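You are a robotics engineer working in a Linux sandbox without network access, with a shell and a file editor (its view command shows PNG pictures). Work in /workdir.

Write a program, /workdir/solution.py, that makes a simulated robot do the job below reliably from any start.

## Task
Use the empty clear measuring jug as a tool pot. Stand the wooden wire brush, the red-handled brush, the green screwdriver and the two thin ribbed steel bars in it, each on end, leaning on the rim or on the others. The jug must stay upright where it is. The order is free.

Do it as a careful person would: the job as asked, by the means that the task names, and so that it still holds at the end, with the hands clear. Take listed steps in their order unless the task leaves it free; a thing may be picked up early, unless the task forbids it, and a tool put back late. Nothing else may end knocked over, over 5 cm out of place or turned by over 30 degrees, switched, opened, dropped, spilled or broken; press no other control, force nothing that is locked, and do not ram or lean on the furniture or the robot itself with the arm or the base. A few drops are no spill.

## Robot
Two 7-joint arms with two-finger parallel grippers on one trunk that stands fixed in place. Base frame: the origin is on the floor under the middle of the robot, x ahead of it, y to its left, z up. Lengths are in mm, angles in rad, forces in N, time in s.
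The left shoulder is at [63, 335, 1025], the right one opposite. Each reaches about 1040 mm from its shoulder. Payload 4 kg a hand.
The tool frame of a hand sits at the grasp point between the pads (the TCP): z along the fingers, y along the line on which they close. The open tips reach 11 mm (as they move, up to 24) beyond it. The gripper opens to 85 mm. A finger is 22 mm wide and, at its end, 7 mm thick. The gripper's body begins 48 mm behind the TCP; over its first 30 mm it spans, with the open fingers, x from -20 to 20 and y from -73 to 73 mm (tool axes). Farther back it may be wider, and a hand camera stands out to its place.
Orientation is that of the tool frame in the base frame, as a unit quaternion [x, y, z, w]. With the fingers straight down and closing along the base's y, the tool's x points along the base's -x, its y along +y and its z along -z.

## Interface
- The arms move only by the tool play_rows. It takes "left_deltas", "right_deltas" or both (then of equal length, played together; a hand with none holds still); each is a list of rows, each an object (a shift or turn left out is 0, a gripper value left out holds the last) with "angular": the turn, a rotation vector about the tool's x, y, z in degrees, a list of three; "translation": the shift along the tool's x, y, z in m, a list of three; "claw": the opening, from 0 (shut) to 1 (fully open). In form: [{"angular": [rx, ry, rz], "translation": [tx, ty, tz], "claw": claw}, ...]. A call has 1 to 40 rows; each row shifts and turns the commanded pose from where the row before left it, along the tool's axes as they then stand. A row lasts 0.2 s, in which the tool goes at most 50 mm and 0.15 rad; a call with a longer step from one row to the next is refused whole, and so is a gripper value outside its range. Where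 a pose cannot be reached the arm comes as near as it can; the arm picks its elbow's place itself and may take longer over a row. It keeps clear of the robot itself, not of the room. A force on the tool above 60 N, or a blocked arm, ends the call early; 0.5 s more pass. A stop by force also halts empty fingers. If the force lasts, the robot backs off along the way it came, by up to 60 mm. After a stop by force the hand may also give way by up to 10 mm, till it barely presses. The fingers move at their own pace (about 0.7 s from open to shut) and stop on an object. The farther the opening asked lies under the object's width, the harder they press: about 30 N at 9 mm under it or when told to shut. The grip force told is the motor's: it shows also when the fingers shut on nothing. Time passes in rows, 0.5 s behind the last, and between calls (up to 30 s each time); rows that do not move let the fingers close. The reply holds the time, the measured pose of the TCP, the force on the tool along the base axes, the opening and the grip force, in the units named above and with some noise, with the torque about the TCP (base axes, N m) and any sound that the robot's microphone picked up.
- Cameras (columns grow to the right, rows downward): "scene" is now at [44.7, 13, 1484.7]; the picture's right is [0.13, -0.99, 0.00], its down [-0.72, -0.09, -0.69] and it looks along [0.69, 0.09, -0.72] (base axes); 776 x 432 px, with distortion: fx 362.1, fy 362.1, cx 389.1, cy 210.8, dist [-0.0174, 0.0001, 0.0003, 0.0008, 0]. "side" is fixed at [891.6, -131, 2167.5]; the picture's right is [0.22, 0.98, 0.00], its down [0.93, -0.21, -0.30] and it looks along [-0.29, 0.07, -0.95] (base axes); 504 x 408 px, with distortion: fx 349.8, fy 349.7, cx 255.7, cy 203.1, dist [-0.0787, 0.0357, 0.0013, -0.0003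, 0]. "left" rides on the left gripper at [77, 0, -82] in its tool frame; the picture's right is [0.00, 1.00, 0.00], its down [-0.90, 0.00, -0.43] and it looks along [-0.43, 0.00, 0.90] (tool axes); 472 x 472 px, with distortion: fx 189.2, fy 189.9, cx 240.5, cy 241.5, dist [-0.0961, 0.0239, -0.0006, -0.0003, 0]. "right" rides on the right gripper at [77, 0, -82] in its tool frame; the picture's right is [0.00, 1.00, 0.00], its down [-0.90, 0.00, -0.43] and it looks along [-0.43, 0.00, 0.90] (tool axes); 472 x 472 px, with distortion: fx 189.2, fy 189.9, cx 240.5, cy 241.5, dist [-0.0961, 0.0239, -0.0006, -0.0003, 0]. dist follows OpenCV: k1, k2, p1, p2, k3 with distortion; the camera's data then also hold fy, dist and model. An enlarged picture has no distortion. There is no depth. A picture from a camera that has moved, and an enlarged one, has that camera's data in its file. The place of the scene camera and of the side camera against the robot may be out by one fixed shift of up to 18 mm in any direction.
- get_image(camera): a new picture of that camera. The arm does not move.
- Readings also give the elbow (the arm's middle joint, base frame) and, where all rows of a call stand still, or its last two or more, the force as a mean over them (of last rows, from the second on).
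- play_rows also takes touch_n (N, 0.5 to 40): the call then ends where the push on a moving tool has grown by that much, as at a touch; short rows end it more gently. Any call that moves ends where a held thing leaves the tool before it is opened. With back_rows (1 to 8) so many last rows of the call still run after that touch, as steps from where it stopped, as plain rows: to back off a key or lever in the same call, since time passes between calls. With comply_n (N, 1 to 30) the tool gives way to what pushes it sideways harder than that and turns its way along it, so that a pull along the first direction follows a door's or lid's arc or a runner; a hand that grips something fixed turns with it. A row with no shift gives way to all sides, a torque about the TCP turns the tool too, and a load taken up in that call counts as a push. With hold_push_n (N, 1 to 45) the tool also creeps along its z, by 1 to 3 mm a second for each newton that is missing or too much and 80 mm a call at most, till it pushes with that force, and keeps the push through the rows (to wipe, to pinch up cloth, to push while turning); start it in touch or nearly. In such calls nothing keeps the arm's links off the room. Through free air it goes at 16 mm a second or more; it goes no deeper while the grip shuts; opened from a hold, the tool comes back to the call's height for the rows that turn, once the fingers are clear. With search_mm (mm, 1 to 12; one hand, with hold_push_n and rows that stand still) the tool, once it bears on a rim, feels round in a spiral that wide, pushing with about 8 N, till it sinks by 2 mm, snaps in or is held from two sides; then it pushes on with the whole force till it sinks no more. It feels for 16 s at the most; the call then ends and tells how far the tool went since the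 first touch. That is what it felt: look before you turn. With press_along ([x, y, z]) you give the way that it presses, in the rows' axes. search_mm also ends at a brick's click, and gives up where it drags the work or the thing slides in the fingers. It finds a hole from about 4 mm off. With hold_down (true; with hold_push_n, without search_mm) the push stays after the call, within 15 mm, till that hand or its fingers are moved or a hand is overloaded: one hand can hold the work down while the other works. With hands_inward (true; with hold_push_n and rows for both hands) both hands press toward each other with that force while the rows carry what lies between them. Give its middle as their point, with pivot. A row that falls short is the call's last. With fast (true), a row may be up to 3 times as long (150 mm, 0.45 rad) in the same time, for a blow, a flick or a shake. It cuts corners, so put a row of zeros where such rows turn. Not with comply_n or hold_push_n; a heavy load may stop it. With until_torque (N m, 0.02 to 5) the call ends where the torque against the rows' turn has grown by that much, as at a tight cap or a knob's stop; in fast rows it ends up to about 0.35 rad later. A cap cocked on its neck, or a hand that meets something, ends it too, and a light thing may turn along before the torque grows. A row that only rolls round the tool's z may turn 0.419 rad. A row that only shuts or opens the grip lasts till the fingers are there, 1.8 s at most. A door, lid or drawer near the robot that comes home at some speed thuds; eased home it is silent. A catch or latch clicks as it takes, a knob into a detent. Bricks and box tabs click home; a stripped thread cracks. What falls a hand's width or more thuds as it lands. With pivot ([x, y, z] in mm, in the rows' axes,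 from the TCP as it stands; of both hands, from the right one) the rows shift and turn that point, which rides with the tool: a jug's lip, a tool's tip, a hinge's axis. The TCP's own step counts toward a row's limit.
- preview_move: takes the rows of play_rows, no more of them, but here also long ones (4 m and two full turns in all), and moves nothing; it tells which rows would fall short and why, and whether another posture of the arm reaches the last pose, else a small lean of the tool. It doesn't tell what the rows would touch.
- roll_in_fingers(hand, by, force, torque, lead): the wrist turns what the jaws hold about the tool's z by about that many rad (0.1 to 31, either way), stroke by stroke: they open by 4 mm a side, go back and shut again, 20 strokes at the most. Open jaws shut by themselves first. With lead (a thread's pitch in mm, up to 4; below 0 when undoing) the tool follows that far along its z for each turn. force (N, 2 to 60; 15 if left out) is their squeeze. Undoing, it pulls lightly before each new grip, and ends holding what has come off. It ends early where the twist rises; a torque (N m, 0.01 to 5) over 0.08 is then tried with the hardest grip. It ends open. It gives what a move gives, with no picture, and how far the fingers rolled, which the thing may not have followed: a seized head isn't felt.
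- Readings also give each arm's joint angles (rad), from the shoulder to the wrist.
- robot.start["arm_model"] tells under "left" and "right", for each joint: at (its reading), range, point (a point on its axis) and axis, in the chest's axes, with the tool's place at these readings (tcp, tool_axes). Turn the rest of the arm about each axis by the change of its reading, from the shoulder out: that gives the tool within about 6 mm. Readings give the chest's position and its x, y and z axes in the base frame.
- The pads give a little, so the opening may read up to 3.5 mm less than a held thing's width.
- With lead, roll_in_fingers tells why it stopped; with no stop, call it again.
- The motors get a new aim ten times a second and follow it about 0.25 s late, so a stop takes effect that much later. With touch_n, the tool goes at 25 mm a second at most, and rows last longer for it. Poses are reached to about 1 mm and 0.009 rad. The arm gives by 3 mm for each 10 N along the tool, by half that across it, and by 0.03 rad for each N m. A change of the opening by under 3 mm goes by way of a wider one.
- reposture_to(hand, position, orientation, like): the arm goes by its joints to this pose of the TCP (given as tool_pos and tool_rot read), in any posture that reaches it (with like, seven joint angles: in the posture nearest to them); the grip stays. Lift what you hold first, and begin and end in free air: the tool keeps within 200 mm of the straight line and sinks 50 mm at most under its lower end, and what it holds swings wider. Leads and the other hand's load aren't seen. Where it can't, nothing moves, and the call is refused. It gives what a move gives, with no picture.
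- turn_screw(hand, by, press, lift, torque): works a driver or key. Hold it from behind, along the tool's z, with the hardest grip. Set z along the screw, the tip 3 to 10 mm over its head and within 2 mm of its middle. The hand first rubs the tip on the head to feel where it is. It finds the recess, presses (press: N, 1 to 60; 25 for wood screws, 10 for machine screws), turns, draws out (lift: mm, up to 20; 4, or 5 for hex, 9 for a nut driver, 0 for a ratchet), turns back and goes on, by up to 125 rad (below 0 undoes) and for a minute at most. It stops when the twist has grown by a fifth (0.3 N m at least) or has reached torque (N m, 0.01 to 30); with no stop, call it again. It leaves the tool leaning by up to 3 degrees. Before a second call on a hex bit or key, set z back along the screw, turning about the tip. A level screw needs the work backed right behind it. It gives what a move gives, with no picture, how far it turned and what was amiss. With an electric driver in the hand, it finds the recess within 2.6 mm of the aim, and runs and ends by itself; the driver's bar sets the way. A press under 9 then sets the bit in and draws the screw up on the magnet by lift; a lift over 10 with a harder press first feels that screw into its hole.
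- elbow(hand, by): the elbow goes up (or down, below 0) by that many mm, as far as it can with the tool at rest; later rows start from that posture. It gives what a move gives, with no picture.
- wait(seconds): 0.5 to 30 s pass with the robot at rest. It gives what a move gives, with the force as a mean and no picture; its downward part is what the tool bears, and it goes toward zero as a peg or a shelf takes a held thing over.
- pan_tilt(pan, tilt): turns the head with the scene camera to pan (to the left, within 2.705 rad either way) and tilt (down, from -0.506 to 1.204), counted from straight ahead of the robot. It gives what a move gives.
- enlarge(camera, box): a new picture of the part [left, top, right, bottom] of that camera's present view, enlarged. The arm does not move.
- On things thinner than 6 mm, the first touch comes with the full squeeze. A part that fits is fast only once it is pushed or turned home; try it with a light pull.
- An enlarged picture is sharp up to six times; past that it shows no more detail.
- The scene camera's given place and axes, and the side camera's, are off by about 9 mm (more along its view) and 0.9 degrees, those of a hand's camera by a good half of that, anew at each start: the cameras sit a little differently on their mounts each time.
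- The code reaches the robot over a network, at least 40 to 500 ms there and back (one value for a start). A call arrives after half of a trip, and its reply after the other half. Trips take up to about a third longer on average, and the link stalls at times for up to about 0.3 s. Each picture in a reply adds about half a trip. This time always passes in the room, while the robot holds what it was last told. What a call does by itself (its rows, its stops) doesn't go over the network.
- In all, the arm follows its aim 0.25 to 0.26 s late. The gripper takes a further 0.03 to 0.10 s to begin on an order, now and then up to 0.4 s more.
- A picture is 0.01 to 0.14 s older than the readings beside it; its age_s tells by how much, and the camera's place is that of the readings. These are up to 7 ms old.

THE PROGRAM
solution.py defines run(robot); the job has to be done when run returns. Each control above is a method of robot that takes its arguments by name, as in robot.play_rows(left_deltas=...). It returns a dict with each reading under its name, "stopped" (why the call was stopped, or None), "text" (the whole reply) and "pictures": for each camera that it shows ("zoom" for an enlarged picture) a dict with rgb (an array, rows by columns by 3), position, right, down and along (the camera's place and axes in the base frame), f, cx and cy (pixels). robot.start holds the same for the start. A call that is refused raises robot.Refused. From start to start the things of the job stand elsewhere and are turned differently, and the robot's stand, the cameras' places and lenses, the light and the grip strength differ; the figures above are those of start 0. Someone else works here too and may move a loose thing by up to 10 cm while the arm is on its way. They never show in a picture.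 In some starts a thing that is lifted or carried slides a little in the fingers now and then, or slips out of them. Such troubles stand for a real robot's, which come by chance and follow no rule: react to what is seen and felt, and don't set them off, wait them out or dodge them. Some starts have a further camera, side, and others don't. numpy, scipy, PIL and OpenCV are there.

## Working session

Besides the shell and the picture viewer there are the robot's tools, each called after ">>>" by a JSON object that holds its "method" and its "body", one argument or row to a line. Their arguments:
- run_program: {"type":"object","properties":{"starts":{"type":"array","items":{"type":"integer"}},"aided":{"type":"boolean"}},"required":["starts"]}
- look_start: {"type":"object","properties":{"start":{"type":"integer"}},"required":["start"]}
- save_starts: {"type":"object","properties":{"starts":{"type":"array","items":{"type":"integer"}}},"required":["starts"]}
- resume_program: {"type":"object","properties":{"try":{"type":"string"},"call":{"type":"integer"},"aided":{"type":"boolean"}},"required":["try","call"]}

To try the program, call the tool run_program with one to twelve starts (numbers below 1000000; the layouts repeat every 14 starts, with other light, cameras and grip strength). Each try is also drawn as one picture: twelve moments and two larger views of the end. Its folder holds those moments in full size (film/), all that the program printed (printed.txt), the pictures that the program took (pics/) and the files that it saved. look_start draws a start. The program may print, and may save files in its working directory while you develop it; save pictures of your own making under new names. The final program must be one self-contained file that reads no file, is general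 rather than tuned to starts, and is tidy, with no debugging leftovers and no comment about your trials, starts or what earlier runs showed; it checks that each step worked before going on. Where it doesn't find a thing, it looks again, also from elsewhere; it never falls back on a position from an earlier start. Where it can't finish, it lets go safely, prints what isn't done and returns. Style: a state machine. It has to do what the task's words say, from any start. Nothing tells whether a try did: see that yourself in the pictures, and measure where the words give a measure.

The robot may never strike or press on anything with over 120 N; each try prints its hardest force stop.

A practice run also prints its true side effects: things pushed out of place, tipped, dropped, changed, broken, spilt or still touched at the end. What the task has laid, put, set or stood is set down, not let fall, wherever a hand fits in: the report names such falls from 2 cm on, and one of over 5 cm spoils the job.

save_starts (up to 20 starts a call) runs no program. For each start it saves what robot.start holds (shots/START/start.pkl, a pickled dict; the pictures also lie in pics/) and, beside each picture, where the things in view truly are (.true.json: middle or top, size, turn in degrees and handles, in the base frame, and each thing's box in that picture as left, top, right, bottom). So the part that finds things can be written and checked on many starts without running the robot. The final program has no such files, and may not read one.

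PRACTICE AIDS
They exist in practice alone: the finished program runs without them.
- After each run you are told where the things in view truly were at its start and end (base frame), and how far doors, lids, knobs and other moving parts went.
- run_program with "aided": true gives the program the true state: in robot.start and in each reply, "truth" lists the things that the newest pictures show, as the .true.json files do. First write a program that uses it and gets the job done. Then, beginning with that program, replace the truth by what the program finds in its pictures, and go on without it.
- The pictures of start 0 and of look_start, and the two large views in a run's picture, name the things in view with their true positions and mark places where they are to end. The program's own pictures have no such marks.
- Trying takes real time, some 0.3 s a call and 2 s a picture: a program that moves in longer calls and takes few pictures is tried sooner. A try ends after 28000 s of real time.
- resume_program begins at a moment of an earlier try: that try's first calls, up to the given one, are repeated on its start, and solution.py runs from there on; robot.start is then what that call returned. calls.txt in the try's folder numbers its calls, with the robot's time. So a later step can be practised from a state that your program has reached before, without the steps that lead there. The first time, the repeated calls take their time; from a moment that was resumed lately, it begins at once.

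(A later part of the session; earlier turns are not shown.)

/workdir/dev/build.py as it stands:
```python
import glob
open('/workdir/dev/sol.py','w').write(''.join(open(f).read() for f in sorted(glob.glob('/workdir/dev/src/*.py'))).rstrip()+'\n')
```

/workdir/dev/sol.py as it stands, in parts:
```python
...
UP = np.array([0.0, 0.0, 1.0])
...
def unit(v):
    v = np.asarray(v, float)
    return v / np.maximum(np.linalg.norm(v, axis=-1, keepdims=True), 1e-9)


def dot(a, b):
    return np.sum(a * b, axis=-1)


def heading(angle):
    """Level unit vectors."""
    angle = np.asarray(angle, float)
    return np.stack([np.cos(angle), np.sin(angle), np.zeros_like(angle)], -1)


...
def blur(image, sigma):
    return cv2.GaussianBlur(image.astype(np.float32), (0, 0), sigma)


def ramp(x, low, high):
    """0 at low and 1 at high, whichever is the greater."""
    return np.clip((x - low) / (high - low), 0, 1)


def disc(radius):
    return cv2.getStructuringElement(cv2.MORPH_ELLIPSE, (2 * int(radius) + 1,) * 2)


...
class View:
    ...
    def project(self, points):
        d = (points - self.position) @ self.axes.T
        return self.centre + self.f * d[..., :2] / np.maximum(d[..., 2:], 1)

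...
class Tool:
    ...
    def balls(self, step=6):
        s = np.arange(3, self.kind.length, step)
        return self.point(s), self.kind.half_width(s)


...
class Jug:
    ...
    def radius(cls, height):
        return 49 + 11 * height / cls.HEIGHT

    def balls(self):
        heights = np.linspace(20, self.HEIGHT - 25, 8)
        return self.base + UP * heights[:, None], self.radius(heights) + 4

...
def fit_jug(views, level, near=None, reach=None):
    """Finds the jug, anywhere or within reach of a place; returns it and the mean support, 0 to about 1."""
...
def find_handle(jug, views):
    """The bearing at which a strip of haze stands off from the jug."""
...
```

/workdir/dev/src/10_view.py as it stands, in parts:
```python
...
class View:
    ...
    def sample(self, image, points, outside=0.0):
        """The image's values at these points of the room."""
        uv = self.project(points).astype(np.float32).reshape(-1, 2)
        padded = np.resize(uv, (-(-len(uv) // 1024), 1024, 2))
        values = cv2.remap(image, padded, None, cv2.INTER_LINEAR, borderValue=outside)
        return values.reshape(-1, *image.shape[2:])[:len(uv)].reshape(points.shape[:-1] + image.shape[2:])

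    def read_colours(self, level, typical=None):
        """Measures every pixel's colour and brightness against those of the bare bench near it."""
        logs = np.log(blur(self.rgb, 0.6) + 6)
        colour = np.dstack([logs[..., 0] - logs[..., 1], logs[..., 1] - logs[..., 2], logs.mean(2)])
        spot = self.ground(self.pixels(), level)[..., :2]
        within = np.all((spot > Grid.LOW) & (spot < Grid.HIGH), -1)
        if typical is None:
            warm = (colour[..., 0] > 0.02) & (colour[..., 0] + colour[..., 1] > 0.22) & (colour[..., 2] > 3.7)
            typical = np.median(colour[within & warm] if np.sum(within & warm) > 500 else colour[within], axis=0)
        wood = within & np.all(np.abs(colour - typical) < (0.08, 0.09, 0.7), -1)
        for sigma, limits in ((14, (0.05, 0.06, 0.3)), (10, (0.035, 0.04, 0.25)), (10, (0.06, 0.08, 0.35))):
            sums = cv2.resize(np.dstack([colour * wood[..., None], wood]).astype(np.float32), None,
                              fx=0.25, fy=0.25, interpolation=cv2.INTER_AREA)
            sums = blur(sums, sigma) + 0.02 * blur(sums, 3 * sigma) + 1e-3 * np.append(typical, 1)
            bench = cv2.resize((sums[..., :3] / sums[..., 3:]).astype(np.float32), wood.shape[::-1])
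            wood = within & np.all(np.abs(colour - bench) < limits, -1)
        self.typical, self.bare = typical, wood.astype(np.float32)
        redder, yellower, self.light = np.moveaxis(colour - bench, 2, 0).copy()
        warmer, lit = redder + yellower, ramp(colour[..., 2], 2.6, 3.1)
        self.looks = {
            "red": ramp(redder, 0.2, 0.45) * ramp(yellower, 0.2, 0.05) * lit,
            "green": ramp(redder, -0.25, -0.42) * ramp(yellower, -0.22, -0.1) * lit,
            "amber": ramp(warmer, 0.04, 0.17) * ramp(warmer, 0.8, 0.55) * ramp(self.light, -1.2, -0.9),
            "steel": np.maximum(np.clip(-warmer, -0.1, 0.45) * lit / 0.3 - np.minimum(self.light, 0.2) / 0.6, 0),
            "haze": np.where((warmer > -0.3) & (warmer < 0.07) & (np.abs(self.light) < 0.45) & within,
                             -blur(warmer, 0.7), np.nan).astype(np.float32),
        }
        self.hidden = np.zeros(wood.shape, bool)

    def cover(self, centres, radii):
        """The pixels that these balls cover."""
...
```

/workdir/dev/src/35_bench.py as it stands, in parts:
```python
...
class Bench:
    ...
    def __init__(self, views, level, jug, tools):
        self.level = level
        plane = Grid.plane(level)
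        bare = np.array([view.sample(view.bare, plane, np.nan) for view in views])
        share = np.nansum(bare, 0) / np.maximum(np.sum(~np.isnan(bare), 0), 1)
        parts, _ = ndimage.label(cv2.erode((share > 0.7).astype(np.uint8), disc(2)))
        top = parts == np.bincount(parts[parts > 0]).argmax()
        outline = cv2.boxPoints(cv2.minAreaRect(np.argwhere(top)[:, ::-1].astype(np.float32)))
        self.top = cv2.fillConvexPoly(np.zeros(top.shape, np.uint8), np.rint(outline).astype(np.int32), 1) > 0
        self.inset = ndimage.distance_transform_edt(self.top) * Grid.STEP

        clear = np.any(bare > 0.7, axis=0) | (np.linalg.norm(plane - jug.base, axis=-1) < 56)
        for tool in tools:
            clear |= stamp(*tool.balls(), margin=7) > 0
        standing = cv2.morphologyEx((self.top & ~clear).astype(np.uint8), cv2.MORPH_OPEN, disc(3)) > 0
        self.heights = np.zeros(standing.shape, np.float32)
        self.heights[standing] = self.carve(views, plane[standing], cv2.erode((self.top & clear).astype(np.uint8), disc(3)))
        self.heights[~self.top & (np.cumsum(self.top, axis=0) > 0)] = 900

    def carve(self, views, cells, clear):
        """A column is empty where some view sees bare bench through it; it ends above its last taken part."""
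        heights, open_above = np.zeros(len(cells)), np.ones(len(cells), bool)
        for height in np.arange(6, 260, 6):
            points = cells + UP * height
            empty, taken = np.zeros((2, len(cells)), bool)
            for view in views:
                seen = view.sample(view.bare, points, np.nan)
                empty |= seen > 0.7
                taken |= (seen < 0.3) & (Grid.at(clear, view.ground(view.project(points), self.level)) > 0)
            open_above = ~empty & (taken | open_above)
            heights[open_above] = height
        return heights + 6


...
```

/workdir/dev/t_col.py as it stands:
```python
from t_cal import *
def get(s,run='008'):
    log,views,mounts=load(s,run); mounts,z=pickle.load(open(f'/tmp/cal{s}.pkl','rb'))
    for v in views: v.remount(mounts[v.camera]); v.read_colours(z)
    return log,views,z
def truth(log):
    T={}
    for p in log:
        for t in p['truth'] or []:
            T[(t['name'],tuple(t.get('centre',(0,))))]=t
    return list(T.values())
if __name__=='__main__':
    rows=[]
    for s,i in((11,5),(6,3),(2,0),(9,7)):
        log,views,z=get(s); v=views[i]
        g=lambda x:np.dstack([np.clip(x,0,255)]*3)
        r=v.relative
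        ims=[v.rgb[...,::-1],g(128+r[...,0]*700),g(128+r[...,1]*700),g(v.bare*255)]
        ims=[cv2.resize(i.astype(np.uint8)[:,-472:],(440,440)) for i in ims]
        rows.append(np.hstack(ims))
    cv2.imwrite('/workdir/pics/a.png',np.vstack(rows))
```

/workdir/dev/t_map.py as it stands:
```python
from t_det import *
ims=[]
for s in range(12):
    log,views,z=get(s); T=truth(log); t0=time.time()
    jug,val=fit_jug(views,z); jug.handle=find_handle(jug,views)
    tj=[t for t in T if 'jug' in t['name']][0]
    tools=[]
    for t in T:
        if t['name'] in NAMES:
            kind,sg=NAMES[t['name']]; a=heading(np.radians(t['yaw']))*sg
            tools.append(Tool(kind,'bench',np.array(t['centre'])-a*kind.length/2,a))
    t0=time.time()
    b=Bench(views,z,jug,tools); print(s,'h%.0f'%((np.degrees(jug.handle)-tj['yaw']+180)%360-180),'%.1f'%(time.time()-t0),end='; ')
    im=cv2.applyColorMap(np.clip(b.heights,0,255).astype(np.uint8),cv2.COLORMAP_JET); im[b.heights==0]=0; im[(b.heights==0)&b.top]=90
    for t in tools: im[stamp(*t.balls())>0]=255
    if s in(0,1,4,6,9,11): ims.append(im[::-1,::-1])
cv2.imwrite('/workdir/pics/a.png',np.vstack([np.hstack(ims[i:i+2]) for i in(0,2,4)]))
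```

View /workdir/pics/a.png

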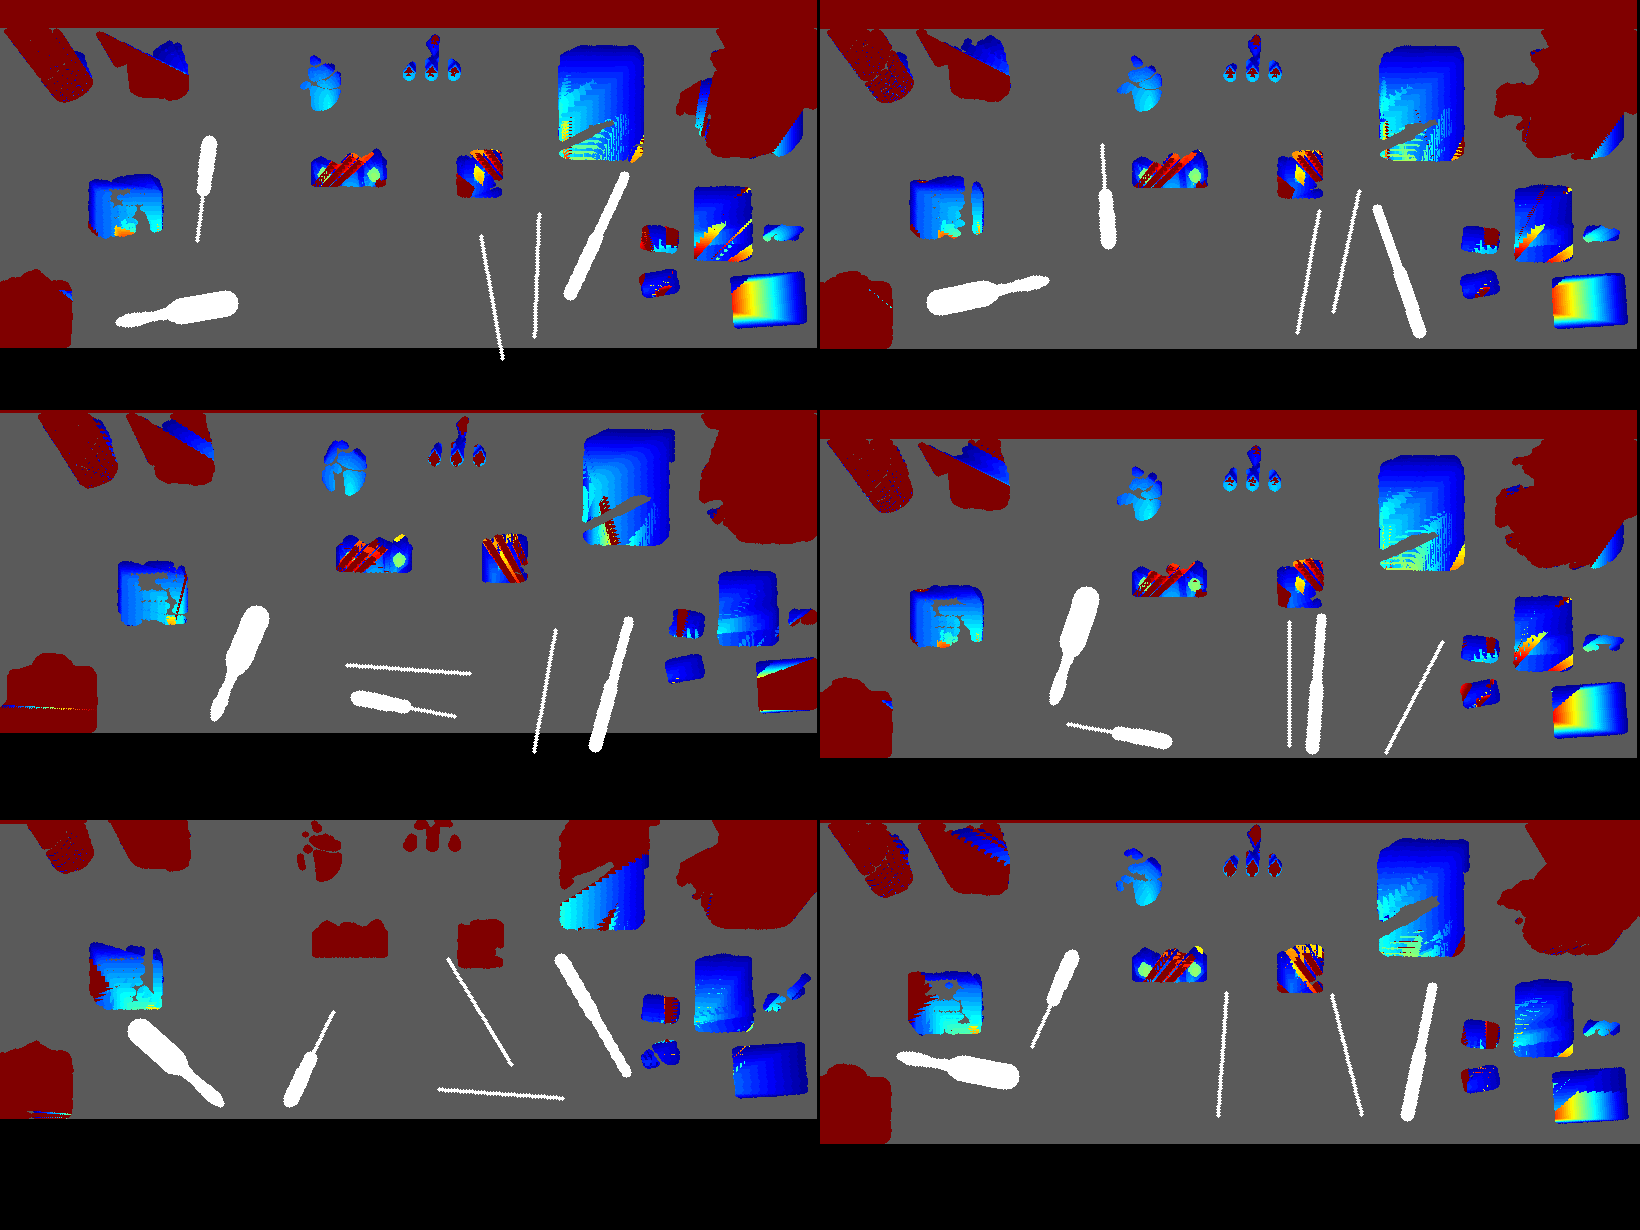

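```bash
cd /workdir/dev; python - <<'E'
s=open('src/35_bench.py').read()
s=s.replace('''            empty, taken = np.zeros((2, len(cells)), bool)
''','''            empty, taken = np.zeros(len(cells), bool), np.zeros(len(cells))
''').replace("taken |= (seen","taken += (seen").replace("(taken | open_above)","((taken >= 2) | open_above)")
s=s.replace('''        self.heights[~self.top &''','''        self.heights = cv2.morphologyEx(cv2.morphologyEx(self.heights, cv2.MORPH_CLOSE, disc(2)), cv2.MORPH_OPEN, disc(2))
        self.heights = cv2.morphologyEx(self.heights, cv2.MORPH_CLOSE, disc(7))
        self.heights[~self.top &''')
open('src/35_bench.py','w').write(s)
E
python build.py; python t_map.py; cp ../pics/a.png ../pics/b.png; cat > t_h.py <<'E'
from t_det import *
log,views,z=get(1); jug,val=fit_jug(views,z); T=truth(log); tj=[t for t in T if 'jug' in t['name']][0]
strip = np.array([(72, 132), (84, 128), (92, 115), (94, 100), (95, 85), (95, 70), (95, 55), (95, 42)])
ims=[]
for v in views:
    c=v.project(jug.base+UP*70)
    if not(0<c[0]<v.rgb.shape[1] and 0<c[1]<v.rgb.shape[0]): continue
    im=np.dstack([np.clip(np.nan_to_num(v.looks['haze'],nan=-1)*900+100,0,255).astype(np.uint8)]*3)
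    for b,col in((np.radians(tj['yaw']),(0,255,0)),(find_handle(jug,views),(0,0,255))):
        for p in v.project(jug.base+heading(b)*strip[:,:1]+UP*strip[:,1:]): cv2.circle(im,tuple(p.round().astype(int)),1,col,-1)
    ims.append(cv2.resize(cv2.getRectSubPix(im,(300,300),tuple(c)),(380,380)))
cv2.imwrite('/workdir/pics/a.png',np.hstack(ims))
E
python t_h.py
```

```text
0 h1 2.1; 1 h-74 2.0; 2 h1 2.2; 3 h1 2.1; 4 h2 1.9; 5 h-1 2.1; 6 h-2 2.2; 7 h1 1.9; 8 h0 2.1; 9 h3 2.0; 10 h2 2.2; 11 h1 1.8; 
```

View /workdir/pics/b.png

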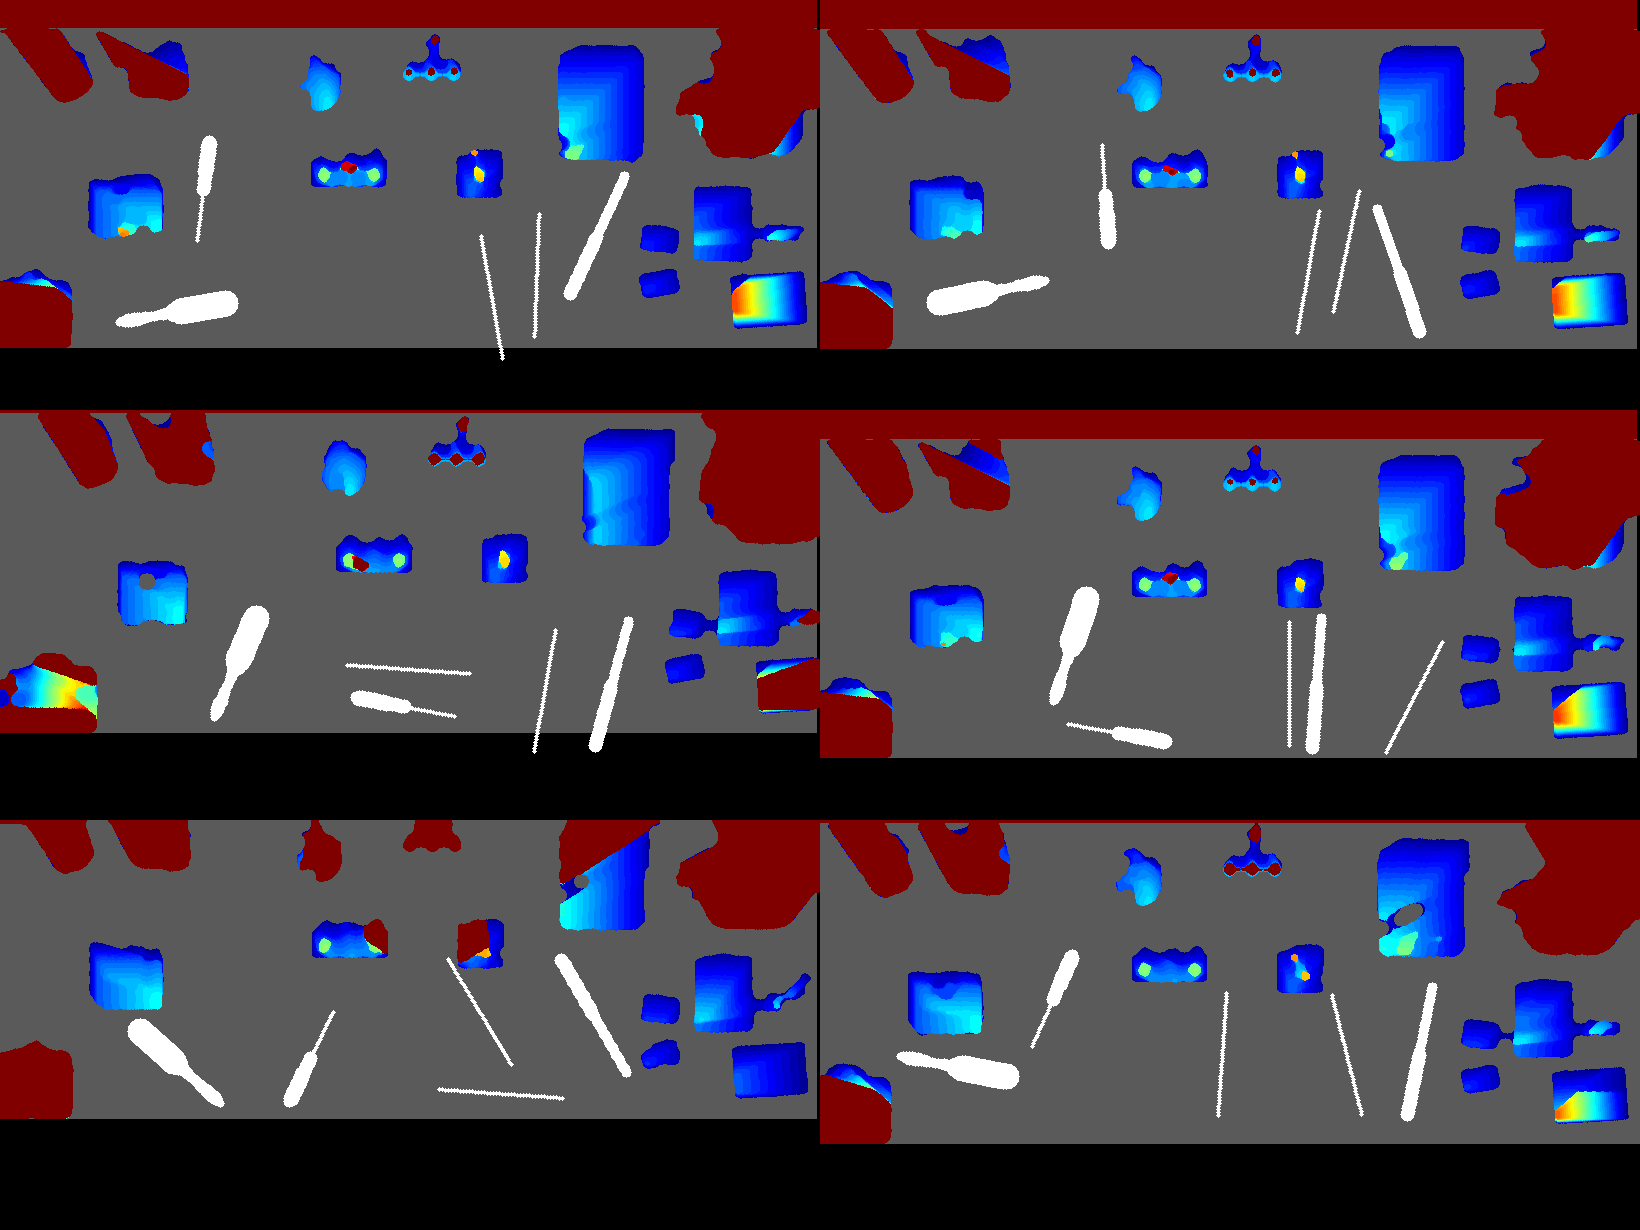

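View /workdir/pics/a.png

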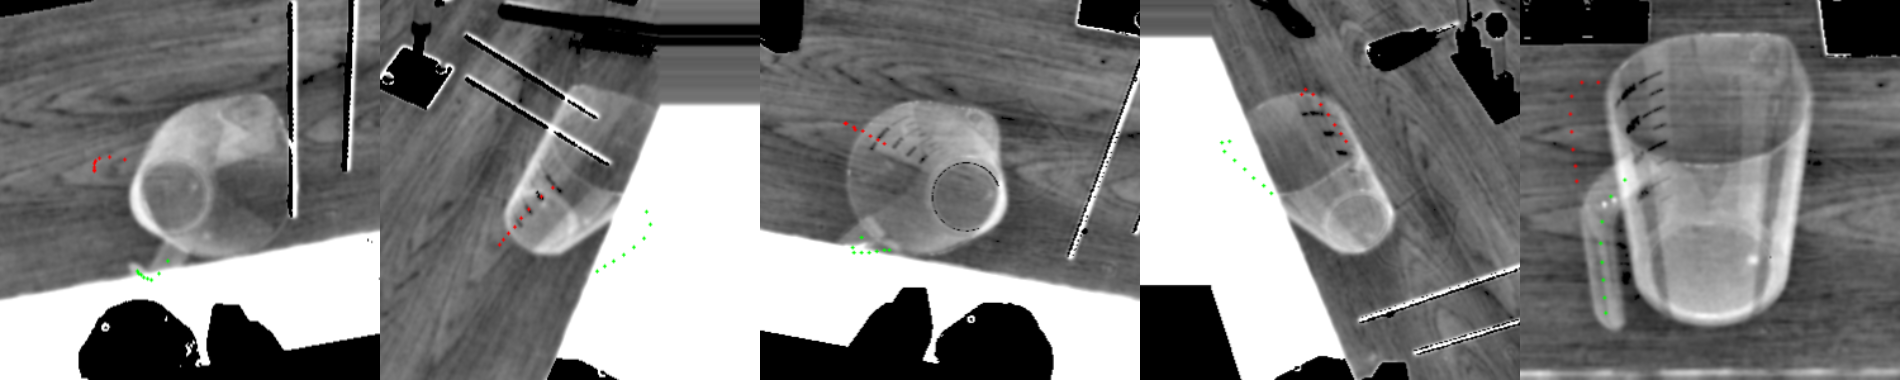

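```bash
cd /workdir/dev; python - <<'E'
s=open('src/10_view.py').read()
s=s.replace('''        self.looks = {''','''        hazy = cv2.erode(((warmer > -0.2) & (warmer < 0.09) & (np.abs(self.light) < 0.5) & within).astype(np.uint8), disc(1))
        self.looks = {''')
s=s.replace('''            "haze": np.where((warmer > -0.3) & (warmer < 0.07) & (np.abs(self.light) < 0.45) & within,
                             -blur(warmer, 0.7), np.nan).astype(np.float32),
''','''            "haze": np.where(hazy, -blur(warmer, 0.7), np.float32(np.nan)),
            "print": ramp(cv2.morphologyEx(redder - yellower, cv2.MORPH_TOPHAT, disc(3)), 0.04, 0.12) * ramp(self.light, -0.8, -0.5),
''')
open('src/10_view.py','w').write(s)
E
python build.py; cat > t_h.py <<'E'
from t_det import *
import matplotlib
E
cat > t_h.py <<'E'
from t_det import *
im=np.full((12*110,1460,3),255,np.uint8)
for s in range(12):
    log,views,z=get(s); jug,val=fit_jug(views,z); T=truth(log); tj=[t for t in T if 'jug' in t['name']][0]
    ax=tj['centre']-15*heading(np.radians(tj['yaw'])); print((jug.base-ax)[:2],'%.2f'%val,end='; ')
    bearings = np.radians(np.arange(-180, 180, 3)+tj['yaw'])
    strip = np.array([(72, 132), (84, 128), (92, 115), (94, 100), (95, 85), (95, 70), (95, 55), (95, 42)])
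    points = jug.base + heading(bearings)[:, None] * strip[:, :1] + UP * strip[:, 1:]
    hs=np.arange(25,135,1.5)[:,None]
    wall=jug.base+heading(bearings)[:,None]*jug.radius(hs)+UP*hs
    total=0;mk=0
    for view in views:
        across = unit(np.cross(np.gradient(points, axis=1), points - view.position))
        haze = np.where(view.cover(*jug.balls()), np.float32(np.nan), view.looks["haze"])
        left, middle, right = (view.sample(haze, points + d * across, np.nan) for d in (-14, 0, 14))
        total = total + np.nansum(np.clip((middle - np.fmax(left, right)) / 0.03, -0.3, 1), axis=1)
        face=np.abs(dot(unit(wall-view.position),heading(bearings)[:,None]))
        mk=mk+np.nansum(face*view.sample(view.looks['print'],wall),axis=1)
    for c,col,k in((total,(255,0,0),4),(mk,(0,0,255),3)):
        c=ndimage.gaussian_filter1d(c,1,mode='wrap')
        cv2.polylines(im,[np.c_[np.arange(120)*12,s*110+90-c*k].astype(np.int32)],False,col)
for x in range(0,1441,360): cv2.line(im,(x,0),(x,1400),(0,0,0))
cv2.imwrite('/workdir/pics/a.png',cv2.resize(im,None,fx=.7,fy=.7,interpolation=cv2.INTER_AREA))
E
python t_h.py
```

```text
[0.8 0.6] 0.68; [-1.4 -0.1] 0.66; [-1.5  0.1] 0.64; [0.1 0.3] 0.67; [ 0.2 -0.1] 0.60; [0.4 1.1] 0.65; [ 0.8 -0.5] 0.62; [-1.   1.1] 0.69; [0.2 1.4] 0.62; [-0.3 -0.9] 0.64; [-0.2  0.2] 0.65; [-0.6  0.4] 0.72; 
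```

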